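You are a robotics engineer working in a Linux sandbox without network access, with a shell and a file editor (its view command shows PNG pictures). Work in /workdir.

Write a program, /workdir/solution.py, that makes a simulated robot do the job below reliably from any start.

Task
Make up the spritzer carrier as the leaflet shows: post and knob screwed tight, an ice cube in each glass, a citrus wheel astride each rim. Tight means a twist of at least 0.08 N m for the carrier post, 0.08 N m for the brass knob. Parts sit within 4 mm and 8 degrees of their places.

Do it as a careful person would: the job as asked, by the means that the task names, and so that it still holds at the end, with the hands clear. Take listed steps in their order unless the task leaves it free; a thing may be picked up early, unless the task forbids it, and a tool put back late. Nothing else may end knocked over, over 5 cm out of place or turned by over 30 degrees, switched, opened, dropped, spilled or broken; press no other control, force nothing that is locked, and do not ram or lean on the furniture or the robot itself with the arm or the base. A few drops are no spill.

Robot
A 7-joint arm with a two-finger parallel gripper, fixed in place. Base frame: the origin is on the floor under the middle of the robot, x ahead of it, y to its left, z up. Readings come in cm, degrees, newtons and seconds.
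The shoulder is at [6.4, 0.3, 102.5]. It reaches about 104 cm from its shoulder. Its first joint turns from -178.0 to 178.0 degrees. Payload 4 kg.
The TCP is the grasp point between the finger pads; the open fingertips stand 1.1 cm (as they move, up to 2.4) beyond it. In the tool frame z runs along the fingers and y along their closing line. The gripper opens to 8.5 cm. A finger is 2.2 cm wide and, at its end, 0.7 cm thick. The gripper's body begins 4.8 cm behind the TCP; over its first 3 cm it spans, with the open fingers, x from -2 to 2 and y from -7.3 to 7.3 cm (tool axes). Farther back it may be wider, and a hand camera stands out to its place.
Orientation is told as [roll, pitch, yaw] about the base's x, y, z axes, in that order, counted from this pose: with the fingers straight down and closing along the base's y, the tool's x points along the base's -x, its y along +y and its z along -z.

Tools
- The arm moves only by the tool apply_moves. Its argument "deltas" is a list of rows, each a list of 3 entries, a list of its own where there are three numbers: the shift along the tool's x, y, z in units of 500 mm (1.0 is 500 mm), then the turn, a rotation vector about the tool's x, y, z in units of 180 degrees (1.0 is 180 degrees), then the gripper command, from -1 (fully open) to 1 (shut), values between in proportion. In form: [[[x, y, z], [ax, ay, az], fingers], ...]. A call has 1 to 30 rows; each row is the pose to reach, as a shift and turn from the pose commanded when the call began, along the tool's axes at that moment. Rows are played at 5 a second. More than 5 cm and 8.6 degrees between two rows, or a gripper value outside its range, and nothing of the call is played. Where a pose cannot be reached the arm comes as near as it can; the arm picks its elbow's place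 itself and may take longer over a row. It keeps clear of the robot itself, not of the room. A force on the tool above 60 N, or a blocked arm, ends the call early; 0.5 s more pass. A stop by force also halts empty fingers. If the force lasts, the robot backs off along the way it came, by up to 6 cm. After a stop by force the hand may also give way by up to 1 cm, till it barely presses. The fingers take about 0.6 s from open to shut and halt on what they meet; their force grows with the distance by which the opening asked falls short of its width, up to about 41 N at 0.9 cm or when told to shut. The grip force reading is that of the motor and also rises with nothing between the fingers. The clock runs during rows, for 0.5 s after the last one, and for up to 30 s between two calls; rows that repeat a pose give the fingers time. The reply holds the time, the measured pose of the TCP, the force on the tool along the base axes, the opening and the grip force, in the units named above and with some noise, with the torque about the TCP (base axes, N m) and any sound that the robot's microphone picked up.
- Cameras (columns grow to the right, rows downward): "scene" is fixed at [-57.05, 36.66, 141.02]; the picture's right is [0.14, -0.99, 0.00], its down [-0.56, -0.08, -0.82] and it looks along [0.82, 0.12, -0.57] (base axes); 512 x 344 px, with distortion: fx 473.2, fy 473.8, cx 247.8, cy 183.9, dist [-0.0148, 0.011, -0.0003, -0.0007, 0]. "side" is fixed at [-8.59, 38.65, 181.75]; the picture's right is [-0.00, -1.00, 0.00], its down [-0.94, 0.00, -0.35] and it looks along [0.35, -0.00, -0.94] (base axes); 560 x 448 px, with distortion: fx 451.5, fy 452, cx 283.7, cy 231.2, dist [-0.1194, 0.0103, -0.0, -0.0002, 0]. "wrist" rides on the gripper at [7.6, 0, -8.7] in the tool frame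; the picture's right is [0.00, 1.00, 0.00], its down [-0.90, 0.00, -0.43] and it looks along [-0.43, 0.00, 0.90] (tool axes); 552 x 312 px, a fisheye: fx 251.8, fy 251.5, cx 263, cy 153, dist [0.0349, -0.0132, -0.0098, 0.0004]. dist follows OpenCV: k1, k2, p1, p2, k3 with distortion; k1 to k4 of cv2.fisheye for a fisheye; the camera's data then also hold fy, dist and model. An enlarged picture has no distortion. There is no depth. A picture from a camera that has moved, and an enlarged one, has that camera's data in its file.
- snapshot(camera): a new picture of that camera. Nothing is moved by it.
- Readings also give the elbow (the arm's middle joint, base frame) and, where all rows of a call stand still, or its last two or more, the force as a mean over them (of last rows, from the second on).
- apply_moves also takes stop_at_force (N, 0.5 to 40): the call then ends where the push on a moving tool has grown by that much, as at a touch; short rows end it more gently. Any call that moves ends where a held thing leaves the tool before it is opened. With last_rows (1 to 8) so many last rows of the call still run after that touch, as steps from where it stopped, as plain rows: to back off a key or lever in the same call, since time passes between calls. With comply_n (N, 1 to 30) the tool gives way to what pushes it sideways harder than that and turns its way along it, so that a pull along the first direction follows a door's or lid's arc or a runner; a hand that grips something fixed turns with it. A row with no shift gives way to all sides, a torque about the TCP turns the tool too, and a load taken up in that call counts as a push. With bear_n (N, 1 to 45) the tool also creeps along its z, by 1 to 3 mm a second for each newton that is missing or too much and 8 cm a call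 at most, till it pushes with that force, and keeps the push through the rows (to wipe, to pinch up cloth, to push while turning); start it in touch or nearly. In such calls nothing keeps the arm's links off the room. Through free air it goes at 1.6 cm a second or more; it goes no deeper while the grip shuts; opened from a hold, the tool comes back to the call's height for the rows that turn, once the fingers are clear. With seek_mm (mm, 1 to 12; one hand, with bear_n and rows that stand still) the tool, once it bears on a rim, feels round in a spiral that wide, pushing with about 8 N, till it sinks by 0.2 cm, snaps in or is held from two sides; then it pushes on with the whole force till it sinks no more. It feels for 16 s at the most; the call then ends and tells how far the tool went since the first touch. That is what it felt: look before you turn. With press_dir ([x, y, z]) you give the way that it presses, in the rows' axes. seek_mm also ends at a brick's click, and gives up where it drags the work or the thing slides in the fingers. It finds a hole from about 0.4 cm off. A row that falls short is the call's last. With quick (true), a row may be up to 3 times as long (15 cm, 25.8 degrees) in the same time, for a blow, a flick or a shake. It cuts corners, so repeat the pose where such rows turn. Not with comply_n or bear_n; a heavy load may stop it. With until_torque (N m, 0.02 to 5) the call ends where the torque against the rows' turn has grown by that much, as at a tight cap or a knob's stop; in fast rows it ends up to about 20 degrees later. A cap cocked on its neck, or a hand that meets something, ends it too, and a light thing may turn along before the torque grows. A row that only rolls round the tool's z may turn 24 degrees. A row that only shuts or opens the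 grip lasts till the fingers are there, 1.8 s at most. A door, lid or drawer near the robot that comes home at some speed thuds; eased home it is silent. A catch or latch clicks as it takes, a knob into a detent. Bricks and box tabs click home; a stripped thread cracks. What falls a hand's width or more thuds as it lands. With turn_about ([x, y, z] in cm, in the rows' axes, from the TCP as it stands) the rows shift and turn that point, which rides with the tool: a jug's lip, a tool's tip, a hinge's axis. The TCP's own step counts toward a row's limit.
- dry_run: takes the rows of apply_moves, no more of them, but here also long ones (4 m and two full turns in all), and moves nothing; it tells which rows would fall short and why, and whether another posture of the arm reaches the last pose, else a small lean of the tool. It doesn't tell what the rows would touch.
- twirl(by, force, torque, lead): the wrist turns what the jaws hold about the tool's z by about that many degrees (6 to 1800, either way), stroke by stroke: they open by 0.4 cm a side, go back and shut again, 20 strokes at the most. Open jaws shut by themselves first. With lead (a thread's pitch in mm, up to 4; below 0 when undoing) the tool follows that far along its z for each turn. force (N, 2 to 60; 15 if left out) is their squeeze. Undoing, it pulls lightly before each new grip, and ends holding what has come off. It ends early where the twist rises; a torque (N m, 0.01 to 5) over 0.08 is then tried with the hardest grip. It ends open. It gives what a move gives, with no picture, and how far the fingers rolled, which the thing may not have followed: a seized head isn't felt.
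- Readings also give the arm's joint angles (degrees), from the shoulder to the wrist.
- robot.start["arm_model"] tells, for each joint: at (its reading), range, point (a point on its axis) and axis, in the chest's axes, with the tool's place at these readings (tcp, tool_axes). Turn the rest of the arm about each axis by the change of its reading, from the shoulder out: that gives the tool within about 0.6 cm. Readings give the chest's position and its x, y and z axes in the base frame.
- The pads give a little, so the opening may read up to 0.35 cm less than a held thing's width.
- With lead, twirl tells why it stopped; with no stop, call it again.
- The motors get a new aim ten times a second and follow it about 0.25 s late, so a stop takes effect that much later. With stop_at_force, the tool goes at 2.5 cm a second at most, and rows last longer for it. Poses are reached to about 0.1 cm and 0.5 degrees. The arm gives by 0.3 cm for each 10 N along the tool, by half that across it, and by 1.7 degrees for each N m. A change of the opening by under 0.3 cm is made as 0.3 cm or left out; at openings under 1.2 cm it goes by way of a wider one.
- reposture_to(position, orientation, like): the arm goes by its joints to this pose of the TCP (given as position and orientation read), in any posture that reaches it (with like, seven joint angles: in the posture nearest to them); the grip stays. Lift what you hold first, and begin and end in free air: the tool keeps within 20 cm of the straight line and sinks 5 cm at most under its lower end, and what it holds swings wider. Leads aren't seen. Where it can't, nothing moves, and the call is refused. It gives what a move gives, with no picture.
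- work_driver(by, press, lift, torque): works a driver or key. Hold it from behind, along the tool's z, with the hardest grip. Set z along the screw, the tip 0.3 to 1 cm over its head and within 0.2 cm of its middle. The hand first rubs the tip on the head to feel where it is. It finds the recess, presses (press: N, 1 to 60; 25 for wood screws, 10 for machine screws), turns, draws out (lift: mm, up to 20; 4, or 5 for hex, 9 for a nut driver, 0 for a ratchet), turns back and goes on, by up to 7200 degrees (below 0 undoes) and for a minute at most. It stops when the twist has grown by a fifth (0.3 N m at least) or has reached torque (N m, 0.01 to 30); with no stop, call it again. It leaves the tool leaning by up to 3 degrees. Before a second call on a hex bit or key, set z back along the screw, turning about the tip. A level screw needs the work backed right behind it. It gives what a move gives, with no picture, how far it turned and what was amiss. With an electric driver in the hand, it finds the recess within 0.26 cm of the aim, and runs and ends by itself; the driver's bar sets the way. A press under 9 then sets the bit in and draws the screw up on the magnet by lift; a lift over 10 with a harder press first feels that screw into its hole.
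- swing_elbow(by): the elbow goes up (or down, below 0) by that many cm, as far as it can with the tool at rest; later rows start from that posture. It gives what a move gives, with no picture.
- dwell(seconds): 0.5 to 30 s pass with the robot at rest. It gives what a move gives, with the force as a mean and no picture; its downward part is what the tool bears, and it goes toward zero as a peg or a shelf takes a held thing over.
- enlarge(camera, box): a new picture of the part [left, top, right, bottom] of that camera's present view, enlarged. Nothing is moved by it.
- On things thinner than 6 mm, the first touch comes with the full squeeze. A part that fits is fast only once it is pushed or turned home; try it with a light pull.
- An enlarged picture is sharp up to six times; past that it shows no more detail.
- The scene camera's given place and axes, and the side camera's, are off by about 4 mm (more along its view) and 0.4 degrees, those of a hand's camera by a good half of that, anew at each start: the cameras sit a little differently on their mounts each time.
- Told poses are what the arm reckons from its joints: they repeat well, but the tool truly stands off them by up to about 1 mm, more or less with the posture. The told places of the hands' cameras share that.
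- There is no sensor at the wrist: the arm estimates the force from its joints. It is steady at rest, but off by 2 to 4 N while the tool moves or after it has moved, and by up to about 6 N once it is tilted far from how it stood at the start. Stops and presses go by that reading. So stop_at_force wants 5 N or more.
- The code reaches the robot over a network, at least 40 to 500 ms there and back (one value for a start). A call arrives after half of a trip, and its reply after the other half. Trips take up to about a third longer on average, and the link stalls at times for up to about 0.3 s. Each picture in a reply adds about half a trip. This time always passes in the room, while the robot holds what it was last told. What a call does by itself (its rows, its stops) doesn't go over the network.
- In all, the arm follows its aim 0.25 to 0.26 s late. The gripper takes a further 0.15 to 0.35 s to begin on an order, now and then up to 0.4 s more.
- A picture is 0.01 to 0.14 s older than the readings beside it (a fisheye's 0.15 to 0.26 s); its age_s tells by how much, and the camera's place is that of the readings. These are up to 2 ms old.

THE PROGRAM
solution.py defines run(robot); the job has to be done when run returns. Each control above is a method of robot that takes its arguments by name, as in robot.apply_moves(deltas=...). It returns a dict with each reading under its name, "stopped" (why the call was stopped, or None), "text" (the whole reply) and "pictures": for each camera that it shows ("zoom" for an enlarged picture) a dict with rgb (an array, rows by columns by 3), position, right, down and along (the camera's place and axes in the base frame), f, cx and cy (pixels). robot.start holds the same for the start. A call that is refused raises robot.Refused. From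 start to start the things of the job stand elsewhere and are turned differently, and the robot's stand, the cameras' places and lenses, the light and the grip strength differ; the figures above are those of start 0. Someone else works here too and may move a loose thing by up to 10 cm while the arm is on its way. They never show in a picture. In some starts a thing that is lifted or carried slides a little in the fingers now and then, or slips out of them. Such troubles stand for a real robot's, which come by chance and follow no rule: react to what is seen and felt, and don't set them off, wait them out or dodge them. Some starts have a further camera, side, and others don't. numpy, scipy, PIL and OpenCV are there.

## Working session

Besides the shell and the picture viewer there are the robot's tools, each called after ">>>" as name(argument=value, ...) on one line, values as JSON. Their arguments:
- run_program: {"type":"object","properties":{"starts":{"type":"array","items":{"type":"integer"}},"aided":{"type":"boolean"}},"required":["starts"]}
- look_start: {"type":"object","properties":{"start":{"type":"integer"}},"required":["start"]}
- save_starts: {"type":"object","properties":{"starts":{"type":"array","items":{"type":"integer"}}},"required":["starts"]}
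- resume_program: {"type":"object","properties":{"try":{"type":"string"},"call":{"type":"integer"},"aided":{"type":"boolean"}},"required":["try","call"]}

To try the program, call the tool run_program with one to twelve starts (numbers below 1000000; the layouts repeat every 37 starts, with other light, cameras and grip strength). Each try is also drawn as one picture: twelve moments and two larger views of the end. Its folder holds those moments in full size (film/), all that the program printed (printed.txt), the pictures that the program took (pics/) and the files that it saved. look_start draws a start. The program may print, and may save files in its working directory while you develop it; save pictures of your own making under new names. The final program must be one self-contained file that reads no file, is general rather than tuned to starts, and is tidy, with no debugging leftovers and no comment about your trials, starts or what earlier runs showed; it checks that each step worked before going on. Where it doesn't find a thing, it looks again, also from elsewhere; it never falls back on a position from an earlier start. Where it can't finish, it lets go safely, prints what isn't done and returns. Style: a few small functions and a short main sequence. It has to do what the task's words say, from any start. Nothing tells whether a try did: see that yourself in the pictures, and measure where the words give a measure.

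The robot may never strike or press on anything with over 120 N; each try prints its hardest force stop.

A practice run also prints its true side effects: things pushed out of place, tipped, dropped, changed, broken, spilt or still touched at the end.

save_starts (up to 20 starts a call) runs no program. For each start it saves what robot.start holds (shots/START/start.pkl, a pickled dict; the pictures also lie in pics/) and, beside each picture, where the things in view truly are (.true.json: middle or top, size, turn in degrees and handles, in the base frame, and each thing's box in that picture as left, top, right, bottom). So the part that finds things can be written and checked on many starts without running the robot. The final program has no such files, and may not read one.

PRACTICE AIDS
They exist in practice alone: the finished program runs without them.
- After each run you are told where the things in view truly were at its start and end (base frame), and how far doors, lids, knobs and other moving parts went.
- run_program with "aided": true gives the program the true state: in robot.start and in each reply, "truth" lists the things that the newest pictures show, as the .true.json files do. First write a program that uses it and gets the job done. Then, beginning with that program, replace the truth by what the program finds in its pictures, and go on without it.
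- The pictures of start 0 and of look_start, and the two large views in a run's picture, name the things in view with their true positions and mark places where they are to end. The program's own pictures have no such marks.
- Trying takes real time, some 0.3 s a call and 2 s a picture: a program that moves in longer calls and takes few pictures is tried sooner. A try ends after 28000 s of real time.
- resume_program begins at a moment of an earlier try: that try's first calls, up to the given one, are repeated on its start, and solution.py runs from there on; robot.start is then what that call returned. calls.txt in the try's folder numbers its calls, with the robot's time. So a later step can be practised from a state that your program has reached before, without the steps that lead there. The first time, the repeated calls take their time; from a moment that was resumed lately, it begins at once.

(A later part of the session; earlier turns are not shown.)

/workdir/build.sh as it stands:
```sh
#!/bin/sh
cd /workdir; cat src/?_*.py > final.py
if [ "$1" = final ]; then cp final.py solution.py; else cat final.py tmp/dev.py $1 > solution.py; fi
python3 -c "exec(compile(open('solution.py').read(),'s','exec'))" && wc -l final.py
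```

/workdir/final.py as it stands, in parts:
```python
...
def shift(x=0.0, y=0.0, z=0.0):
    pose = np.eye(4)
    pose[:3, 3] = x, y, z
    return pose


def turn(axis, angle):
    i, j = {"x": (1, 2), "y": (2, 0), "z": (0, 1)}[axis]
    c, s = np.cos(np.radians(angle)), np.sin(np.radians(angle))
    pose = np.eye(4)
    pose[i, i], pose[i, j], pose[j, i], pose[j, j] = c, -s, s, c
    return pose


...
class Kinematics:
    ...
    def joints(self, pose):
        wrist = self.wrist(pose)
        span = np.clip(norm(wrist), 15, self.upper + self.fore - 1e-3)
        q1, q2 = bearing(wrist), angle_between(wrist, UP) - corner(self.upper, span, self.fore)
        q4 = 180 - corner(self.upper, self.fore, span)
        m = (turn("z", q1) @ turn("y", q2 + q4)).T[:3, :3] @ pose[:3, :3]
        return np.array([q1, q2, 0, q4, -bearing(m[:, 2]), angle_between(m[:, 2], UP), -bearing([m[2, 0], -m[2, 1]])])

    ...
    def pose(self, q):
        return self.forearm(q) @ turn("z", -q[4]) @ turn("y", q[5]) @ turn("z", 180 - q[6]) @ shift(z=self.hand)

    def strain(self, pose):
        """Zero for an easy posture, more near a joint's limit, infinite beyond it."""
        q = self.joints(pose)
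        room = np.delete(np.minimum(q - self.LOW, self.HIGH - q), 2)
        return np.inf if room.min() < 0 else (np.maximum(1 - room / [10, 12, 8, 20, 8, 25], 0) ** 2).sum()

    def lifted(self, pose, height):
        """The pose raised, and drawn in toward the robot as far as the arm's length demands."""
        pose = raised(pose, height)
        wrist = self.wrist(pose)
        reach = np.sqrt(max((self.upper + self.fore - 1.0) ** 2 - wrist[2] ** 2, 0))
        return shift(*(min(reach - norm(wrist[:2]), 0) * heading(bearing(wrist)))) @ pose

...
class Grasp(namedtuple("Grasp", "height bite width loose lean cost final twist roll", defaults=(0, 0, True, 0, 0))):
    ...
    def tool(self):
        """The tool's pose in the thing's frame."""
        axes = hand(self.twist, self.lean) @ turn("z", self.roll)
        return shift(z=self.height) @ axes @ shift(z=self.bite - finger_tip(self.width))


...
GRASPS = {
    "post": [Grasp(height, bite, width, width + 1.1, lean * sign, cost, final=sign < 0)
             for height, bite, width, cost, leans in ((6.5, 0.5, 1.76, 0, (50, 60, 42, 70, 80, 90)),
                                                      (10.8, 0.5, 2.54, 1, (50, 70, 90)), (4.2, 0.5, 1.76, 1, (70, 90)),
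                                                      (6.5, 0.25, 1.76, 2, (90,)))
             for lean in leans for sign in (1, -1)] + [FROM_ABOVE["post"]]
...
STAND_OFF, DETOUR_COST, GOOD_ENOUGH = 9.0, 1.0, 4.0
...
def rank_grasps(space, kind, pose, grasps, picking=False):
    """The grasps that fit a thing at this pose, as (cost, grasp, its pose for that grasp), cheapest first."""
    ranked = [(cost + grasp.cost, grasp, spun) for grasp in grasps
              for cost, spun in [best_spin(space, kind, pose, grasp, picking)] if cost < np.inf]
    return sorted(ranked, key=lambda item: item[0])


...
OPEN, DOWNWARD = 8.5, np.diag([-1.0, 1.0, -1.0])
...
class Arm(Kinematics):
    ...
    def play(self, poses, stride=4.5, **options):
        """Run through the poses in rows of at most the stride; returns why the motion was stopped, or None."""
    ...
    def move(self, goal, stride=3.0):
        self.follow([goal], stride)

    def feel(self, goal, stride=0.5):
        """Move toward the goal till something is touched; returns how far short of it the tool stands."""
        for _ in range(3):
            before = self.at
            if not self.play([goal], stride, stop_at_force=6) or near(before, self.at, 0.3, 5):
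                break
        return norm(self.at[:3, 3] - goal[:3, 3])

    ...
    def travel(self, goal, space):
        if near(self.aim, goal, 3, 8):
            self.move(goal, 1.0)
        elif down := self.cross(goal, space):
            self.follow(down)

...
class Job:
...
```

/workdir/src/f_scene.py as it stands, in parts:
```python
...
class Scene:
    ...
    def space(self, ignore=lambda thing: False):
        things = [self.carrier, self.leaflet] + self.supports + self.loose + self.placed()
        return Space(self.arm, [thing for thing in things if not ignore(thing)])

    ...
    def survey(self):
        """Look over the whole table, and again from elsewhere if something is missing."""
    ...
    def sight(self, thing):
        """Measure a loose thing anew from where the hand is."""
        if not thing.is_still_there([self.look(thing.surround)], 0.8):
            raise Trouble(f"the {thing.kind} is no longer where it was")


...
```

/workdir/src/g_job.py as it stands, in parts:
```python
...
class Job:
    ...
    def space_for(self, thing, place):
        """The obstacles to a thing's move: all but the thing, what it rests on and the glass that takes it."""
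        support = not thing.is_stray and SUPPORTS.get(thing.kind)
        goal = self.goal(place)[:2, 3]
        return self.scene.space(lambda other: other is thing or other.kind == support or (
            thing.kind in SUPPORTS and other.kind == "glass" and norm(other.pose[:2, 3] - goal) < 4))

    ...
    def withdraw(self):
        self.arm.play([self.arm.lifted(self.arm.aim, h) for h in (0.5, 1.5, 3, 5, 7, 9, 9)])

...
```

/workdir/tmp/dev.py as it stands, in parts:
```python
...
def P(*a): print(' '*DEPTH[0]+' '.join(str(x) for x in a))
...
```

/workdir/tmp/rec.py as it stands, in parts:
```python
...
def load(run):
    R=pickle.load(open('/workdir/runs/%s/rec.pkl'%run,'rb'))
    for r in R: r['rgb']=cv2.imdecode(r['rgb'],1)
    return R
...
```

>>> resume_program(try="099_start21", call=185)

```text
start 21: the program ran to its end; ended at 648 s after 1 calls; force stops 0; side effects: sp ice broken; sp ice is still touched; picture: runs/100_start21/film.png
truly, at the start (base frame, cm): spritzer carrier middle [37.4, 45.8, 76.0], turned -141.0 degrees; spritzer glass middle [9.2, 55.4, 78.2], turned -112.0 degrees; berry ice cube middle [40.5, 19.2, 75.9], turned -54.0 degrees; lime wheel middle [55.9, 35.9, 76.9], turned 24.0 degrees; spritzer glass middle [19.2, 63.4, 78.2], turned 33.0 degrees; berry ice cube middle [44.6, 14.7, 75.9], turned -50.0 degrees; lemon wheel middle [58.0, 31.1, 76.9], turned 24.0 degrees; spritzer glass middle [16.8, 38.5, 78.2], turned 53.0 degrees; berry ice cube middle [45.0, 23.2, 75.9], turned -46.0 degrees; lime wheel middle [60.1, 26.4, 76.9], turned 24.0 degrees; spritzer glass middle [27.5, 67.4, 78.2], turned -145.0 degrees; berry ice cube middle [49.0, 18.8, 75.9], turned -42.0 degrees; lemon wheel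 middle [62.2, 21.6, 76.9], turned 24.0 degrees; carrier post middle [4.7, 73.3, 75.4], turned -16.0 degrees; brass knob middle [22.0, 52.0, 75.6], turned 148.0 degrees; ice dish middle [44.8, 19.0, 74.6], turned -48.0 degrees
truly, at the end (base frame, cm): spritzer carrier middle [37.3, 45.8, 76.0], turned -148.0 degrees; spritzer glass middle [39.1, 53.2, 79.4], turned 11.0 degrees; berry ice cube middle [40.5, 19.2, 75.9], turned -54.0 degrees; lime wheel middle [55.9, 35.9, 76.9], turned 24.0 degrees; spritzer glass middle [30.0, 47.5, 79.4], turned 156.0 degrees; berry ice cube middle [44.6, 14.8, 75.9], turned -50.0 degrees; lemon wheel middle [58.0, 31.1, 76.9], turned 24.0 degrees; spritzer glass middle [44.9, 44.1, 79.4], turned 84.0 degrees; berry ice cube middle [44.9, 44.1, 77.5], turned -148.0 degrees; lime wheel middle [60.1, 26.4, 76.9], turned 24.0 degrees; spritzer glass middle [35.7, 38.3, 79.4], turned 172.0 degrees; berry ice cube middle [39.0, 53.2, 77.5], turned -58.0 degrees; lemon wheel middle [62.2, 21.6, 76.9], turned 24.0 degrees; carrier post middle [37.3, 45.8, 83.6], turned 131.0 degrees; brass knob middle [37.3, 45.8, 91.0], turned 158.0 degrees; ice dish middle [44.8, 19.0, 74.6], turned -48.0 degrees
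2.27 648.0 2.24 0.0 stopped in row 5: the held thing left the tool; the commanded pose is now the measured one
```

```bash
cd /workdir; cat > solution.py <<'E'
def run(robot):
    def grip(g,d=[0,0,0]):
        r=robot.apply_moves(deltas=[[d,[0,0,0],1-2*g/8.5]]*5); print(g,r['time'],r['finger_gap'],r['grasp_force'],r['stopped'],r['position'],r['wrist_force'])
    robot.dwell(seconds=1.3)
    for k in range(3):
        grip(2.27); grip(4.2)
E
```

```text
(no output)
```

>>> resume_program(try="099_start21", call=185)

```text
start 21: the program ran to its end; ended at 659 s after 7 calls; force stops 0; side effects: sp ice broken; picture: runs/101_start21/film.png
truly, at the start (base frame, cm): spritzer carrier middle [37.4, 45.8, 76.0], turned -141.0 degrees; spritzer glass middle [9.2, 55.4, 78.2], turned -112.0 degrees; berry ice cube middle [40.5, 19.2, 75.9], turned -54.0 degrees; lime wheel middle [55.9, 35.9, 76.9], turned 24.0 degrees; spritzer glass middle [19.2, 63.4, 78.2], turned 33.0 degrees; berry ice cube middle [44.6, 14.7, 75.9], turned -50.0 degrees; lemon wheel middle [58.0, 31.1, 76.9], turned 24.0 degrees; spritzer glass middle [16.8, 38.5, 78.2], turned 53.0 degrees; berry ice cube middle [45.0, 23.2, 75.9], turned -46.0 degrees; lime wheel middle [60.1, 26.4, 76.9], turned 24.0 degrees; spritzer glass middle [27.5, 67.4, 78.2], turned -145.0 degrees; berry ice cube middle [49.0, 18.8, 75.9], turned -42.0 degrees; lemon wheel middle [62.2, 21.6, 76.9], turned 24.0 degrees; carrier post middle [4.7, 73.3, 75.4], turned -16.0 degrees; brass knob middle [22.0, 52.0, 75.6], turned 148.0 degrees; ice dish middle [44.8, 19.0, 74.6], turned -48.0 degrees
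truly, at the end (base frame, cm): spritzer carrier middle [37.3, 45.8, 76.0], turned -148.0 degrees; spritzer glass middle [39.1, 53.2, 79.4], turned 11.0 degrees; berry ice cube middle [40.5, 19.2, 75.9], turned -54.0 degrees; lime wheel middle [55.9, 35.9, 76.9], turned 24.0 degrees; spritzer glass middle [30.0, 47.5, 79.4], turned 156.0 degrees; berry ice cube middle [44.6, 14.7, 75.9], turned -50.0 degrees; lemon wheel middle [58.0, 31.1, 76.9], turned 24.0 degrees; spritzer glass middle [44.9, 44.1, 79.4], turned 84.0 degrees; berry ice cube middle [44.9, 44.1, 77.5], turned -148.0 degrees; lime wheel middle [60.1, 26.4, 76.9], turned 24.0 degrees; spritzer glass middle [35.7, 38.3, 79.4], turned 172.0 degrees; berry ice cube middle [39.0, 53.2, 77.5], turned -58.0 degrees; lemon wheel middle [62.2, 21.6, 76.9], turned 24.0 degrees; carrier post middle [37.3, 45.8, 83.6], turned 131.0 degrees; brass knob middle [37.3, 45.8, 91.0], turned 158.0 degrees; ice dish middle [44.8, 19.0, 74.6], turned -48.0 degrees
2.27 649.6 2.24 0.0 stopped in row 5: the held thing left the tool; the commanded pose is now the measured one [44.53, 14.66, 78.76] [0.4, -0.8, 1.6]
4.2 651.6 4.26 0.0 None [44.53, 14.66, 78.76] [0.4, -0.6, 1.7]
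2.27 653.6 2.24 0.0 None [44.53, 14.66, 78.77] [0.4, -0.7, 1.8]
4.2 655.5 4.26 0.0 None [44.54, 14.66, 78.77] [0.4, -0.8, 1.8]
2.27 657.5 2.24 0.1 None [44.54, 14.66, 78.77] [0.4, -0.8, 1.8]
4.2 659.5 4.26 0.0 None [44.54, 14.66, 78.77] [0.3, -0.7, 1.7]
```

```bash
cd /workdir; cat > solution.py <<'E'
def run(robot):
    def grip(g,d=[0,0,0]):
        r=robot.apply_moves(deltas=[[d,[0,0,0],1-2*g/8.5]]*5); print(g,r['time'],r['finger_gap'],r['grasp_force'],r['stopped'],r['position'],r['wrist_force'])
    for g in (3.3,3.0,2.7,4.2,2.27,4.2,2.27): grip(g)
E
```

```text
(no output)
```

>>> resume_program(try="099_start21", call=185)

```text
start 21: the program ran to its end; ended at 659 s after 7 calls; force stops 0; side effects: sp ice is still touched; picture: runs/102_start21/film.png
truly, at the start (base frame, cm): spritzer carrier middle [37.4, 45.8, 76.0], turned -141.0 degrees; spritzer glass middle [9.2, 55.4, 78.2], turned -112.0 degrees; berry ice cube middle [40.5, 19.2, 75.9], turned -54.0 degrees; lime wheel middle [55.9, 35.9, 76.9], turned 24.0 degrees; spritzer glass middle [19.2, 63.4, 78.2], turned 33.0 degrees; berry ice cube middle [44.6, 14.7, 75.9], turned -50.0 degrees; lemon wheel middle [58.0, 31.1, 76.9], turned 24.0 degrees; spritzer glass middle [16.8, 38.5, 78.2], turned 53.0 degrees; berry ice cube middle [45.0, 23.2, 75.9], turned -46.0 degrees; lime wheel middle [60.1, 26.4, 76.9], turned 24.0 degrees; spritzer glass middle [27.5, 67.4, 78.2], turned -145.0 degrees; berry ice cube middle [49.0, 18.8, 75.9], turned -42.0 degrees; lemon wheel middle [62.2, 21.6, 76.9], turned 24.0 degrees; carrier post middle [4.7, 73.3, 75.4], turned -16.0 degrees; brass knob middle [22.0, 52.0, 75.6], turned 148.0 degrees; ice dish middle [44.8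, 19.0, 74.6], turned -48.0 degrees
truly, at the end (base frame, cm): spritzer carrier middle [37.3, 45.8, 76.0], turned -148.0 degrees; spritzer glass middle [39.1, 53.2, 79.4], turned 11.0 degrees; berry ice cube middle [40.5, 19.2, 75.9], turned -54.0 degrees; lime wheel middle [55.9, 35.9, 76.9], turned 24.0 degrees; spritzer glass middle [30.0, 47.5, 79.4], turned 156.0 degrees; berry ice cube middle [44.6, 14.8, 75.9], turned -50.0 degrees; lemon wheel middle [58.0, 31.1, 76.9], turned 24.0 degrees; spritzer glass middle [44.9, 44.1, 79.4], turned 84.0 degrees; berry ice cube middle [44.9, 44.1, 77.5], turned -148.0 degrees; lime wheel middle [60.1, 26.4, 76.9], turned 24.0 degrees; spritzer glass middle [35.7, 38.3, 79.4], turned 172.0 degrees; berry ice cube middle [39.0, 53.2, 77.5], turned -58.0 degrees; lemon wheel middle [62.2, 21.6, 76.9], turned 24.0 degrees; carrier post middle [37.3, 45.8, 83.6], turned 131.0 degrees; brass knob middle [37.3, 45.8, 91.0], turned 158.0 degrees; ice dish middle [44.8, 19.0, 74.6], turned -48.0 degrees
3.3 647.6 3.31 0.0 None [44.62, 14.63, 78.79] [-0.2, -0.8, 1.3]
3.0 649.2 3.0 0.1 None [44.62, 14.63, 78.79] [-0.1, -0.7, 1.1]
2.7 650.7 2.77 1.5 None [44.62, 14.63, 78.8] [-0.3, -0.8, 1.4]
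4.2 652.7 4.26 0.1 None [44.62, 14.63, 78.8] [-0.2, -0.8, 1.3]
2.27 654.9 2.47 13.2 None [44.62, 14.63, 78.82] [-0.2, -0.7, 1.5]
4.2 656.8 4.22 0.1 None [44.62, 14.63, 78.82] [-0.2, -0.8, 1.2]
2.27 658.6 2.43 9.9 None [44.63, 14.63, 78.84] [-0.7, -0.9, 3.9]
```

```bash
cd /workdir; cat > tmp/exp8.py <<'E'
# experiment: grip the ice with offsets and twists
def _run(robot):
    job=Job(robot); sc=job.scene; sc.survey(); arm=job.arm
    place=next(p for p in sc.places if p.kind=='cube')
    for n,th in enumerate([t for t in sc.loose if t.kind=='cube']):
        picks=rank_grasps(job.space_for(th,place),'cube',th.pose,GRASPS['cube'][:1],True)
        if not picks: continue
        _,grasp,th.pose=picks[0]; arm.gap=OPEN
        arm.travel(arm.lifted(th.pose@grasp.tool@shift(z=-STAND_OFF),0),sc.space()); sc.sight(th)
        arm.gap=grasp.loose; arm.move(arm.lifted(th.pose@grasp.tool@shift(z=-STAND_OFF+1.5),0)); arm.feel(th.pose@grasp.tool)
        out=[]; arm.grip(2.72); arm.grip(4.2)
        for k,a in enumerate([1,-1,2,-2,3,-3,4,-4,5,-5,6,-6,8,-8]):
            arm.play([arm.aim@(shift(y=a*.05) if n%2==0 else turn('z',a*.7))])
            try: arm.grip(2.27)
            except Trouble: out.append('L')
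            out.append('%d:%.2f/%.0f'%(a,arm.reply['finger_gap'],arm.reply['grasp_force']))
            broken=arm.reply['grasp_force']<0.6
            try: arm.grip(4.2)
            except Trouble: pass
            if broken: break
        P('EXP',('shift','twist')[n%2],' '.join(out)); job.withdraw()
E
./build.sh tmp/exp8.py
```

```text
1646 final.py
```

>>> run_program(starts=[21,145])

```text
start 21: the program ran to its end; ended at 257 s after 145 calls; force stops 0; side effects: sp ice broken; sp ice broken; picture: runs/103_start21/film.png
truly, at the start (base frame, cm): spritzer carrier middle [37.4, 45.8, 76.0], turned -141.0 degrees; spritzer glass middle [9.2, 55.4, 78.2], turned -112.0 degrees; berry ice cube middle [40.5, 19.2, 75.9], turned -54.0 degrees; lime wheel middle [55.9, 35.9, 76.9], turned 24.0 degrees; spritzer glass middle [19.2, 63.4, 78.2], turned 33.0 degrees; berry ice cube middle [44.6, 14.7, 75.9], turned -50.0 degrees; lemon wheel middle [58.0, 31.1, 76.9], turned 24.0 degrees; spritzer glass middle [16.8, 38.5, 78.2], turned 53.0 degrees; berry ice cube middle [45.0, 23.2, 75.9], turned -46.0 degrees; lime wheel middle [60.1, 26.4, 76.9], turned 24.0 degrees; spritzer glass middle [27.5, 67.4, 78.2], turned -145.0 degrees; berry ice cube middle [49.0, 18.8, 75.9], turned -42.0 degrees; lemon wheel middle [62.2, 21.6, 76.9], turned 24.0 degrees; carrier post middle [4.7, 73.3, 75.4], turned -16.0 degrees; brass knob middle [22.0, 52.0, 75.6], turned 148.0 degrees; ice dish middle [44.8, 19.0, 74.6], turned -48.0 degrees
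truly, at the end (base frame, cm): spritzer carrier middle [37.4, 45.8, 76.0], turned -141.0 degrees; spritzer glass middle [9.2, 55.4, 78.2], turned -112.0 degrees; berry ice cube middle [40.5, 19.1, 75.9], turned -54.0 degrees; lime wheel middle [55.9, 35.9, 76.9], turned 24.0 degrees; spritzer glass middle [19.2, 63.4, 78.2], turned 33.0 degrees; berry ice cube middle [44.5, 14.7, 75.9], turned -49.0 degrees; lemon wheel middle [58.0, 31.1, 76.9], turned 24.0 degrees; spritzer glass middle [16.8, 38.5, 78.2], turned 53.0 degrees; berry ice cube middle [45.0, 23.2, 75.9], turned -46.0 degrees; lime wheel middle [60.1, 26.4, 76.9], turned 24.0 degrees; spritzer glass middle [27.5, 67.4, 78.2], turned -145.0 degrees; berry ice cube middle [49.3, 18.6, 75.9], turned -42.0 degrees; lemon wheel middle [62.2, 21.6, 76.9], turned 24.0 degrees; carrier post middle [4.7, 73.3, 75.4], turned -16.0 degrees; brass knob middle [22.0, 52.0, 75.6], turned 148.0 degrees; ice dish middle [44.8, 19.0, 74.6], turned -48.0 degrees
0 done 100 s  []

start 145: the program ran to its end; ended at 401 s after 224 calls; force stops 0; side effects: none; picture: runs/103_start145/film.png
truly, at the start (base frame, cm): spritzer carrier middle [44.8, 41.4, 76.0], turned -48.0 degrees; spritzer glass middle [32.1, 56.2, 78.2], turned -119.0 degrees; berry ice cube middle [49.4, 16.9, 75.9], turned -61.0 degrees; lime wheel middle [63.2, 32.8, 76.9], turned 28.0 degrees; spritzer glass middle [7.0, 58.7, 78.2], turned 65.0 degrees; berry ice cube middle [52.9, 12.0, 75.9], turned -57.0 degrees; lemon wheel middle [65.6, 28.2, 76.9], turned 28.0 degrees; spritzer glass middle [18.0, 72.9, 78.2], turned 143.0 degrees; berry ice cube middle [54.3, 20.3, 75.9], turned -53.0 degrees; lime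 wheel middle [68.1, 23.6, 76.9], turned 28.0 degrees; spritzer glass middle [26.1, 30.3, 78.2], turned -57.0 degrees; berry ice cube middle [57.8, 15.4, 75.9], turned -49.0 degrees; lemon wheel middle [70.5, 19.0, 76.9], turned 28.0 degrees; carrier post middle [20.6, 54.6, 75.4], turned 129.0 degrees; brass knob middle [18.1, 42.2, 75.6], turned 42.0 degrees
truly, at the end (base frame, cm): spritzer carrier middle [44.8, 41.4, 76.0], turned -48.0 degrees; spritzer glass middle [32.1, 56.2, 78.2], turned -119.0 degrees; berry ice cube middle [49.4, 16.9, 75.9], turned -61.0 degrees; lime wheel middle [63.2, 32.8, 76.9], turned 28.0 degrees; spritzer glass middle [7.0, 58.7, 78.2], turned 65.0 degrees; berry ice cube middle [53.0, 12.0, 75.9], turned -57.0 degrees; lemon wheel middle [65.6, 28.2, 76.9], turned 28.0 degrees; spritzer glass middle [18.0, 72.9, 78.2], turned 143.0 degrees; berry ice cube middle [54.3, 20.4, 75.9], turned -53.0 degrees; lime wheel middle [68.1, 23.6, 76.9], turned 28.0 degrees; spritzer glass middle [26.1, 30.3, 78.2], turned -57.0 degrees; berry ice cube middle [57.8, 15.6, 75.9], turned -49.0 degrees; lemon wheel middle [70.5, 19.0, 76.9], turned 28.0 degrees; carrier post middle [20.6, 54.6, 75.4], turned 129.0 degrees; brass knob middle [18.1, 42.2, 75.6], turned 42.0 degrees; ice dish middle [53.6, 16.1, 74.6], turned -55.0 degrees
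0 done 157 s  []
```

```bash
cd /workdir; grep EXP runs/103_start*/log.txt | sed 's/runs.103_//; s/.log.txt:EXP//'
```

```text
start145 shift 1:2.47/10 -1:2.47/10 2:2.47/10 -2:2.44/11 3:2.44/11 -3:2.47/10 4:2.44/12 -4:2.47/10 5:2.47/10 -5:2.47/10 6:2.47/10 -6:2.44/11 8:2.44/11 -8:2.47/10
start145 twist 1:2.47/10 -1:2.47/9 2:2.52/9 -2:2.52/9 3:2.52/9 -3:2.47/9 4:2.47/8 -4:2.52/8 5:2.52/9 -5:2.52/8 6:2.47/12 -6:2.47/12 8:2.47/12 -8:2.47/12
start145 shift 1:2.47/10 -1:2.47/12 2:2.47/12 -2:2.47/10 3:2.47/9 -3:2.47/9 4:2.47/8 -4:2.47/11 5:2.47/10 -5:2.47/9 6:2.47/9 -6:2.47/9 8:2.47/9 -8:2.52/9
start145 twist 1:2.44/11 -1:2.47/10 2:2.47/10 -2:2.44/11 3:2.44/11 -3:2.47/10 4:2.47/9 -4:2.47/10 5:2.47/11 -5:2.47/10 6:2.47/10 -6:2.47/10 8:2.47/10 -8:2.44/11
start21 shift 1:2.55/15 -1:2.47/10 2:2.43/13 -2:2.43/12 3:2.47/10 -3:2.43/12 4:2.47/10 -4:2.47/11 5:2.47/10 -5:2.47/10 6:2.47/11 -6:2.43/12 8:2.47/10 -8:2.47/10
start21 twist L 1:3.27/0
start21 shift L 1:2.32/0
start21 twist 1:2.51/14 -1:2.51/13 2:2.51/15 -2:2.51/12 3:2.47/15 -3:2.47/10 4:2.47/12 -4:2.47/12 5:2.47/10 -5:2.47/12 6:2.47/13 -6:2.47/12 8:2.43/10 -8:2.43/10
```

```bash
cd /workdir; cat > tmp/exp8.py <<'E'
# experiment: first grips on fresh ice faces
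WAYS=[(2.5,),(2.42,),(2.1,),(2.7,2.27),(3.0,2.3),(2.27,)]
def _run(robot):
    job=Job(robot); sc=job.scene; sc.survey(); arm=job.arm; rng=np.random.default_rng()
    place=next(p for p in sc.places if p.kind=='cube'); out=[]; first=rng.integers(len(WAYS)); k=0
    for n,th in enumerate([t for t in sc.loose if t.kind=='cube']):
        picks=rank_grasps(job.space_for(th,place),'cube',th.pose,GRASPS['cube'][:1],True)
        if not picks: continue
        _,grasp,th.pose=picks[0]; arm.gap=OPEN
        arm.travel(arm.lifted(th.pose@grasp.tool@shift(z=-STAND_OFF),0),sc.space()); sc.sight(th)
        for spin in (0,-90 if arm.joints(arm.aim)[6]>0 else 90):
            tool=th.pose@grasp.tool@turn('z',spin)@shift(y=rng.normal()*.03)
            if arm.strain(tool)==np.inf: tool=tool@turn('z',180)
            arm.gap=grasp.loose; arm.move(tool@shift(z=-3)); arm.move(tool,1.0)
            way=WAYS[(first+k)%len(WAYS)]; k+=1; msg=''
            for g in way:
                try: arm.grip(g)
                except Trouble: msg+='L'
            P('EXP',way,n,spin,msg,'%.2f/%.0f'%(arm.reply['finger_gap'],arm.reply['grasp_force']))
            broken=arm.reply['grasp_force']<0.6
            try: arm.grip(4.2)
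            except Trouble: pass
            arm.move(tool@shift(z=-3))
            if broken: break
        job.withdraw()
E
./build.sh tmp/exp8.py
```

```text
1646 final.py
```

>>> run_program(starts=[21,21,21,21,21,21])

```text
start 21: the program ran to its end; ended at 150 s after 81 calls; force stops 0; side effects: sp ice broken; sp ice broken; picture: runs/104_start21/film.png
truly, at the start (base frame, cm): spritzer carrier middle [37.4, 45.8, 76.0], turned -141.0 degrees; spritzer glass middle [9.2, 55.4, 78.2], turned -112.0 degrees; berry ice cube middle [40.5, 19.2, 75.9], turned -54.0 degrees; lime wheel middle [55.9, 35.9, 76.9], turned 24.0 degrees; spritzer glass middle [19.2, 63.4, 78.2], turned 33.0 degrees; berry ice cube middle [44.6, 14.7, 75.9], turned -50.0 degrees; lemon wheel middle [58.0, 31.1, 76.9], turned 24.0 degrees; spritzer glass middle [16.8, 38.5, 78.2], turned 53.0 degrees; berry ice cube middle [45.0, 23.2, 75.9], turned -46.0 degrees; lime wheel middle [60.1, 26.4, 76.9], turned 24.0 degrees; spritzer glass middle [27.5, 67.4, 78.2], turned -145.0 degrees; berry ice cube middle [49.0, 18.8, 75.9], turned -42.0 degrees; lemon wheel middle [62.2, 21.6, 76.9], turned 24.0 degrees; carrier post middle [4.7, 73.3, 75.4], turned -16.0 degrees; brass knob middle [22.0, 52.0, 75.6], turned 148.0 degrees; ice dish middle [44.8, 19.0, 74.6], turned -48.0 degrees
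truly, at the end (base frame, cm): spritzer carrier middle [37.4, 45.8, 76.0], turned -141.0 degrees; spritzer glass middle [9.2, 55.4, 78.2], turned -112.0 degrees; berry ice cube middle [40.6, 19.1, 75.9], turned -54.0 degrees; lime wheel middle [55.9, 35.9, 76.9], turned 24.0 degrees; spritzer glass middle [19.2, 63.4, 78.2], turned 33.0 degrees; berry ice cube middle [44.5, 14.7, 75.9], turned -50.0 degrees; lemon wheel middle [58.0, 31.1, 76.9], turned 24.0 degrees; spritzer glass middle [16.8, 38.5, 78.2], turned 53.0 degrees; berry ice cube middle [45.0, 23.1, 75.9], turned -46.0 degrees; lime wheel middle [60.1, 26.4, 76.9], turned 24.0 degrees; spritzer glass middle [27.5, 67.4, 78.2], turned -145.0 degrees; berry ice cube middle [48.9, 18.7, 75.9], turned -42.0 degrees; lemon wheel middle [62.2, 21.6, 76.9], turned 24.0 degrees; carrier post middle [4.7, 73.3, 75.4], turned -16.0 degrees; brass knob middle [22.0, 52.0, 75.6], turned 148.0 degrees; ice dish middle [44.8, 19.0, 74.6], turned -48.0 degrees
0 done 60 s  []
```

```bash
cd /workdir; ls -d runs/10[4-9]*; grep -h EXP runs/10[4-9]_start*/log.txt | sort
```

```text
runs/104_start21
EXP (2.1,) 0 -90  2.32/15
EXP (2.1,) 3 90  2.32/11
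EXP (2.27,) 2 0  2.47/13
EXP (2.42,) 0 0  2.58/11
EXP (2.42,) 3 0  2.62/8
EXP (2.5,) 2 -90  2.62/9
EXP (2.7, 2.27) 1 0 L 2.55/1
EXP (3.0, 2.3) 1 -90  2.51/13
```

```bash
cd /workdir; for f in runs/0[2-4]*/log.txt; do if grep -q "close_on cube" $f; then echo $(echo $f | cut -c6-16) $(grep -h "^ICE_GRIP" $(dirname $f)/solution.py | cut -c24-28) S=$(grep -h -A7 "close_on glass" $f | grep -E "gap 5\.[678]" | sed 's/.*gap //' | awk '{print $2}' | head -1) $(grep -h -A8 "close_on cube" $f | grep -E "gap 2\." | sed 's/.*gap //' | awk 'NR%2{print $1"/"$2}' | head -6) "|" $(grep TROUBLE $f | grep -c slipped) $(grep -A14 "close_on cube" $f | grep -o "vs plan \[[^]]*" | awk '{print $(NF-3)}'|head -5); fi; done; python3 -c "
import pickle,glob
f=sorted(glob.glob('shots/*/start.pkl'))[0]; d=pickle.load(open(f,'rb')); print(d.keys()); print(d.get('text','')[:600])"
```

```text
043_start85 2.68 S=33.2 2.75/1.5 2.75/1.2 2.75/1.6 2.73/1.8 | 0
043_start87 2.68 S=32.0 2.73/2.0 2.77/1.1 2.73/2.3 2.69/5.0 | 0
044_start54 2.68 S=31.0 2.75/1.4 2.68/4.7 2.72/1.7 2.72/2.1 | 1
044_start59 2.68 S=40.0 2.74/2.0 2.74/1.7 2.74/1.7 2.74/1.8 | 0
044_start61 2.68 S=19.5 2.77/1.1 2.77/1.8 2.77/1.7 2.66/0.0 2.66/0.6 | 1
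044_start63 2.68 S=29.7 2.73/2.3 2.73/1.8 2.75/1.4 2.73/2.0 | 0
047_start66 2.6, S=24.5 2.73/2.7 2.73/2.3 2.73/2.6 2.73/2.5 2.85/1.8 2.61/0.5 | 4
047_start67 2.6, S=27.7 2.73/2.4 2.61/0.5 2.61/0.7 2.73/2.7 2.73/2.8 2.73/3.1 | 5
dict_keys(['stopped', 'text', 'time', 'position', 'orientation', 'wrist_force', 'torque', 'finger_gap', 'grasp_force', 'joint angles', 'elbow', 'chest position', 'chest axes', 'pictures', 'arm_model'])
time: 0.0
position: [47.86, -2.52, 105.72]
orientation: [-0.1, -0.1, 0.1]
wrist_force: [0.0, 0.0, 0.0]
torque: [0.0, 0.0, 0.0]
finger_gap: 8.52
grasp_force: 0.1
joint angles: [126.2, -44.4, 83.5, 88.0, 44.5, 95.9, 140.6]
elbow: [23.99, -22.71, 133.01]
chest position: [0.0, -0.01, 102.47]
chest axes: [[1.0, 0.0002, 0.0], [-0.0002, 1.0, 0.0], [0.0, 0.0, 1.0]]
```

```bash
cd /workdir; wc -l src/*.py; cat src/f_scene.py
```

```text
  103 src/a_geom.py
   57 src/b_shapes.py
  299 src/c_vision.py
  320 src/d_plan.py
  123 src/e_arm.py
  327 src/f_scene.py
  417 src/g_job.py
 1646 total


# ---------------------------------------------------------------- what is where

class Thing:
    def __init__(self, kind, pose, look=None):
        self.kind, self.pose, self.look = kind, pose, look
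        self.flavour, self.hides_slot = None, False

    @property
    def parts(self):
        return [apply(self.pose, part) for part in SHAPES[self.kind]]

    @property
    def points(self):
        return np.vstack(self.parts)

    @property
    def middle(self):
        return self.points.mean(axis=0)

    @property
    def is_stray(self):
        """Whether it lies otherwise than such things are laid out."""
        return self.look is not LOOKS[self.kind]

    @property
    def surround(self):
        """Points round the thing that a picture of it should take in."""
        return np.vstack([self.points, self.middle + rings((np.ptp(self.points[:, :2], axis=0).max() / 2 + 2.5, 0))])

    def is_still_there(self, views, within):
        """Fit the pose to new views; tells whether the thing is seen, and within that distance of where it was."""
        before = self.middle
        pivot = shift(*before) @ turn("z", bearing((self.pose @ inv(self.look.rest))[:, 0]))
        self.pose, share = fit(self.look.outlines, views, self.pose, self.look.play, max(self.look.blur, 0.6), pivot)
        return share > FAIR and norm(self.middle - before) < within


class Place:
    """Where the leaflet puts a thing, in the carrier's frame, and from over which pocket it is seen.
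    It is filled once the thing is there, and done once that is tight or sits true."""

    def __init__(self, kind, offset, pocket=0, flavour=None):
        self.kind, self.offset, self.pocket, self.flavour = kind, offset, pocket, flavour
        self.name = f"{flavour or ''} {kind}".strip()
        self.filled, self.done, self.seen, self.attempts, self.corrections = False, False, None, 0, 0


def leaflet_places():
    """Limes go on one diagonal and lemons on the other, each pointing to its corner of the carrier."""
    places = [Place("post", shift(z=DECK)), Place("knob", shift(z=DECK + POST_HEIGHT))]
    for k, pocket in enumerate(POCKETS):
        glass = shift(*pocket, POCKET_FLOOR)
        astride = turn("z", bearing(pocket)) @ shift(RIM_RADIUS, 0, GLASS_HEIGHT - WHEEL_SLOT)
        places += [Place("glass", glass, k), Place("cube", glass @ shift(z=GLASS_FLOOR), k),
                   Place("wheel", glass @ astride, k, ("lime", "lemon")[k % 2])]
    return places


STUDS = {"post": rings((0.36, DECK), (0.36, DECK + CARRIER_STUD)),
         "knob": rings((0.36, DECK + POST_HEIGHT), (0.36, DECK + POST_HEIGHT + POST_STUD))}
PLAY_IN_PLACE = {"post": (0.05, 0.05, 0.5, 0, 0, 0), "knob": (0.05, 0.05, 0.5, 0, 0, 0),
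                 "glass": (0.3, 0.3, 0.1, 0, 0, 0), "cube": (0.5, 0.5, 0, 0, 0, 15), "wheel": (0.3, 0.3, 0.1, 0, 0, 5)}
# The ways in which a glass may lean with its foot caught in the pocket.
COCKED = [turn("z", yaw) @ shift(-1.0, 0, 2.85 * np.sin(np.radians(tilt))) @ turn("y", tilt)
          for tilt in (14, 21, 29, 36, 44) for yaw in range(0, 360, 15)]
SUPPORTS = {"cube": "dish", "wheel": "rack"}
SURVEY = [(0, 37, 4), (-30, 40, 2), (-30, 62, 20), (-8, 62, 20), (14, 62, 20), (36, 62, 20), (30, 40, 2)]
WIDER_SURVEY = [(48, 52, 10), (24, 66, 25), (3, 52, 10), (-20, 66, 25), (-45, 52, 10), (-14, 34, 0), (14, 34, 0)]
SURVEY_HEIGHT = TABLE + 36
TRUE_ENOUGH = 0.25


class Scene:
    """Finds the things with the hand's camera and keeps track of them."""

    def __init__(self, arm):
        self.arm, self.cast, self.mount, self.first_sights = arm, None, None, {}
        self.carrier, self.leaflet, self.area, self.loose, self.supports = None, None, None, [], []
        self.places, self.begun = leaflet_places(), set()
        overview = arm.robot.start["pictures"]["scene"]
        position, along = np.array(overview["position"]), np.array(overview["along"])
        self.azimuth = bearing(position + along * (TABLE - position[2]) / along[2] - arm.shoulder)

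    def ahead(self, distance, aside=0.0, height=TABLE):
        return np.r_[self.arm.shoulder[:2], height] + distance * heading(self.azimuth + aside)

    def target(self, place):
        return self.carrier.pose @ place.offset

    def seat(self, place):
        """The place of the glass that goes with this cube or wheel."""
        return next(other for other in self.places if (other.kind, other.pocket) == ("glass", place.pocket))

    def undone(self):
        return [place for place in self.places if not place.done]

    def placed(self):
        return [Thing(place.kind, self.target(place)) for place in self.places if place.filled]

    def space(self, ignore=lambda thing: False):
        things = [self.carrier, self.leaflet] + self.supports + self.loose + self.placed()
        return Space(self.arm, [thing for thing in things if not ignore(thing)])

    def view(self, picture, screens=()):
        mount = np.eye(4) if self.mount is None else self.mount
        return View(picture, self.cast, mount, picture["fingers"] + list(screens))

    def look(self, points=None, screens=()):
        return self.view(self.arm.picture(points), screens)

    def tour(self, stations, points=None):
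        """Pictures from above the table, each station as (turn aside, distance, lean)."""
        arm, pictures = self.arm, []
        for aside, distance, lean in stations:
            pose = shift(*self.ahead(distance, aside, SURVEY_HEIGHT)) @ hand(self.azimuth + aside, lean)
            if not pictures:
                if self.carrier:
                    with suppress(Trouble):
                        arm.travel(pose, self.space())
                with suppress(arm.robot.Refused):
                    arm.reposture(pose)
            arm.follow(arm.between(arm.aim, pose))
            pictures.append(arm.picture(points))
        return pictures

    def survey(self):
        """Look over the whole table, and again from elsewhere if something is missing."""
        pictures, ready = [], False
        for stations in (SURVEY, WIDER_SURVEY):
            for station, picture in zip(stations, self.tour(stations)):
                pictures.append(dict(picture, earlier=self.first_sights.setdefault(station, picture["rgb"])))
            self.cast = colour_cast(pictures) if self.cast is None else self.cast
            ready = ready or self.find_carrier(pictures)
            if ready and self.find_parts(pictures):
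                return
        if not ready:
            raise Trouble("the carrier or its leaflet was not found")

    def find_carrier(self, pictures):
        if self.mount is not None:
            self.track_carrier(pictures, radius=25)
            self.inspect(self.places)
            return True
        views = [self.view(picture) for picture in pictures]
        facing = LOOKS["leaflet"]._replace(yaws=self.azimuth - 90 + np.arange(-32, 33, 2))
        found = (search(LOOKS["carrier"], views, self.ahead(52), 45, 3)[:1]
                 + search(facing, views, self.ahead(72), 28, 8)[:1])
        poses = [pose for pose, share in found if share > LIKELY]
        if len(poses) == 2:
            self.carrier, self.leaflet = map(Thing, ("carrier", "leaflet"), poses)
            self.calibrate(views)
        return self.mount is not None

    def track_carrier(self, pictures, screens=(), radius=3, slack=0.0):
        """Follow the carrier if it has shifted or turned by more than the slack, keeping its pockets' identity."""
        look, before = LOOKS["carrier"], self.carrier.pose

        def refit(pose):
            pose = closest_spin("carrier", pose, before)
            hidden = [apply(pose @ inv(before), part) for thing in self.placed() for part in thing.parts]
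            return fit(look.outlines, [self.view(p, [*screens, *hidden]) for p in pictures], pose, FLAT, 0.8)

        found = [refit(before)]
        if found[0][1] < 0.7:
            rough = look._replace(outlines=look.outlines[:1], signs=look.signs[:1])
            views = [self.view(picture, screens) for picture in pictures]
            found += [refit(pose) for pose, _ in search(rough, views, before[:, 3], radius, 2)]
        pose, share = best_first(found)[0]
        if share < (LIKELY if near(before, pose, 0.5, 2) else FAIR):
            raise Trouble("the carrier is no longer where it was")
        if not near(before, pose, slack, 4 * slack):
            self.carrier.pose = pose

    def picture_over(self, pocket):
        """A picture of the carrier with the camera straight above one of its pockets."""
        arm, spot = self.arm, apply(self.carrier.pose, np.r_[POCKETS[pocket], 33])
        ahead = bearing(spot - arm.shoulder)
        side = ahead + np.clip(wrap(bearing(spot - self.carrier.middle) - ahead), -135, 135)
        arm.gap = OPEN
        arm.travel(arm.lifted(shift(*spot) @ hand(side, 12) @ shift(*-arm.camera[:3, 3]), 0), self.space())
        return arm.picture(self.carrier.points)

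    def pictures_over(self, pockets):
        ahead = bearing(self.carrier.middle - self.arm.shoulder) - bearing(self.carrier.pose[:, 0])
        return {k: self.picture_over(k) for k in sorted(pockets, key=lambda k: wrap(bearing(POCKETS[k]) - ahead))}

    def inspect(self, places):
        """See from above which of these places hold their things, as far as the job has come."""
        places = [place for place in places if place.kind in self.begun]
        pictures = self.pictures_over({place.pocket for place in places})
        if pictures:
            self.track_carrier(pictures.values())
        for place in places:
            self.judge(place, self.view(pictures[place.pocket]))

    def judge(self, place, view):
        """Note whether the place is filled, and whether it is done."""
        target, outlines = self.target(place), OUTLINES[place.kind]
        if place.kind == "post":
            outlines = [Outline(SHAPES["post"][-1:], "yellow", 0.6)]
        starts = [shift(z=0.4 * (place.kind in STUDS))]
        if place.kind == "cube":
            ice = find_ice(view, target)
            starts = [] if ice is None else [ice @ turn("z", yaw) for yaw in (0, 30, -30)]
        fits = [fit(outlines, [view], target @ start, PLAY_IN_PLACE[place.kind], 0.7) for start in starts]
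        if place.kind == "glass" and fits[0][1] < SURE:
            fits += [fit(outlines, [view], target @ start, (0.3, 0.3, 0.2, 4, 4, 0), 0.9) for start in COCKED]
        pose, share = best_first(fits + [(target, 0.0)])[0]
        place.seen = closest_spin(place.kind, pose, target)
        if place.kind in STUDS:
            place.filled = place.done or share > LIKELY
        else:
            place.filled = bool(fits) if place.kind == "cube" else share > SURE
            is_borne = pose[2, 2] > 0.99 if place.kind == "glass" else self.seat(place).done
            place.done = place.filled and is_borne and (self.sits_true(place) if share > SURE else place.done)

    def offset(self, place):
        """Shift and turn from the place to the thing seen there; ice goes with its glass, which has some play."""
        seat = self.seat(place)
        play = (seat.seen - self.target(seat))[:2, 3] if place.kind == "cube" else (0, 0)
        return difference(shift(*play) @ self.target(place), place.seen)

    def sits_true(self, place):
        """A thing is set well within 4 mm and 8 degrees of its place, and then left alone while it stays inside."""
        off = self.offset(place)
        distance, angle = (0.4, 8) if place.done else (min(TRUE_ENOUGH + 0.015 * place.corrections, 0.33), 5)
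        return norm(off[:3]) < distance and norm(off[3:]) < angle

    def calibrate(self, views):
        """Look at the carrier from four sides, to fit both its pose and the camera's true mount."""
        close = [self.view(picture) for picture in self.pictures_over(range(4)).values()]
        self.carrier.pose, _ = fit(OUTLINES["carrier"], close + views, self.carrier.pose, FLAT + (0.25,) * 6, 0.8)
        self.mount = close[0].mount
        grid = apply(self.carrier.pose, level_grid((0, 0), 9, DECK, 0.2))
        along_y, along_x = np.gradient(ndimage.gaussian_filter(seen_from_above(close, "light", grid)[0], 2))
        if np.median(abs(along_x)) > np.median(abs(along_y)):
            self.carrier.pose = self.carrier.pose @ turn("z", 90)

    def missing(self, kind):
        return (sum(place.kind == kind and not place.filled for place in self.places)
                - sum(thing.kind == kind for thing in self.loose))

    def find_parts(self, pictures):
        """Find the things that are still to be placed; tells whether all of them were seen."""
        views, kinds = [self.view(picture) for picture in pictures], ("post", "cube", "wheel", "knob", "glass")
        self.loose = [thing for thing in self.loose if not thing.is_stray and thing.is_still_there(views, 0.4)
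                      and all(norm(thing.middle - other.middle) > 1.5 for other in self.placed())]
        if not self.begun:
            for kind in kinds:
                for thing, share in self.candidates(kind, [LOOKS[kind]], views):
                    if self.missing(kind) > 0 and share > FAIR and self.is_free(thing):
                        self.adopt(thing, views)
            self.area = np.vstack([self.carrier.points, self.leaflet.points[:4], *(t.middle for t in self.loose)])
        for kind in ("post", "wheel", "knob", "glass", "cube"):
            if self.missing(kind) > 0:
                self.find_strays(kind, pictures)
        return all(self.missing(kind) <= 0 for kind in kinds)

    def candidates(self, kind, looks, views, centre=None, radius=56):
        """What looks like a thing of this kind near the centre, or else anywhere between robot and leaflet."""
        aside = bearing(self.leaflet.pose[:3, 3] - self.arm.shoulder) - self.azimuth
        centre, count = (self.ahead(54, aside), 20) if centre is None else (centre, 2)
        return best_first((Thing(kind, pose, look), share) for look in looks
                          for pose, share in search(look, views, centre, radius, count))

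    def is_free(self, thing):
        """Whether no known thing takes up this one's room; the carrier's deck may bear it."""
        inset = 9.8 - abs(apply(inv(self.carrier.pose), thing.middle)[:2]).max()
        is_borne = inset > -1 if thing.points[:, 2].min() > TABLE + POCKET_FLOOR else inset < 1
        others = Space(self.arm, [self.leaflet] + self.loose + self.placed()).points
        return is_borne and norm((others - thing.middle)[:, :2], axis=1).min() > 1.2

    def adopt(self, thing, views):
        """Note a thing that was found, and the rack or dish under it."""
        if thing.kind in SUPPORTS and not thing.is_stray:
            self.supports.append(Thing(SUPPORTS[thing.kind], thing.pose))
        elif thing.kind == "wheel" and thing.look.rest[2, 1] > 0.99:
            thing.pose = find_slot(views, thing.pose)
        elif thing.kind == "wheel":
            thing.hides_slot = True
        elif thing.kind == "glass" and thing.pose[2, 2] < 0.5:
            thing.pose = find_foot(views, thing.pose)
        if thing.kind == "wheel":
            flesh = apply(thing.pose, [[(-1.0, 0, 1.0), (0, 0, 1.5), (1.0, 0, 1.0)]])
            thing.flavour = "lime" if seen_from_above(views, "red", flesh)[0].mean() < -0.12 else "lemon"
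        self.loose.append(thing)

    def find_strays(self, kind, pictures):
        """Seek things that were moved or have fallen, and make sure of each in close pictures from all sides."""
        level, askew = [LOOKS[kind]] * (kind in SUPPORTS) + ON_TABLE[kind], ASKEW.get(kind, [])
        known = [self.leaflet] + self.supports + self.loose + self.placed()
        screens = [part for thing in known if thing.kind != SUPPORTS.get(kind) for part in thing.parts]
        found = (self.candidates(kind, level + askew, [self.view(p, screens + self.carrier.parts) for p in pictures])
                 + self.candidates(kind, on_deck(ON_TABLE[kind] + askew), [self.view(p, screens) for p in pictures],
                                   self.carrier.middle, 12))
        tried = []
        for rough, share in best_first(found):
            if self.missing(kind) <= 0 or share < 0.2 or len(tried) == 4:
                return
            is_new = all(norm(rough.middle - middle) > 1.5 for middle in tried)
            if is_new and outside(self.area, rough.middle) < 15 and self.is_free(rough):
                tried.append(rough.middle)
                views = [self.view(picture, screens) for picture in self.tour(SURVEY, rough.surround)]
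                thing = (confirm(rough, level + on_deck(ON_TABLE[kind]), views)
                         or confirm(rough, askew + on_deck(askew), views))
                if thing and self.is_free(thing):
                    self.adopt(thing, views)

    def sight(self, thing):
        """Measure a loose thing anew from where the hand is."""
        if not thing.is_still_there([self.look(thing.surround)], 0.8):
            raise Trouble(f"the {thing.kind} is no longer where it was")


def confirm(rough, looks, views):
    """What close pictures show where a thing was roughly seen, tried at every yaw, or None."""
    finds = best_first((Thing(rough.kind, pose, look), share) for look in looks for yaw in look.yaws
                       for pose, share in search(look._replace(yaws=(yaw,)), views, rough.middle, 2.5, 2))
    return next((thing for thing, share in finds if share > SURE), None)


def closest_spin(kind, pose, like):
    """The pose, turned about the thing's axis without making a difference, that is closest to another."""
    spin = bearing((inv(pose) @ like)[:, 0])
    return pose @ turn("z", spin if SYMMETRY[kind] < 90 else round(spin / SYMMETRY[kind]) * SYMMETRY[kind])
```

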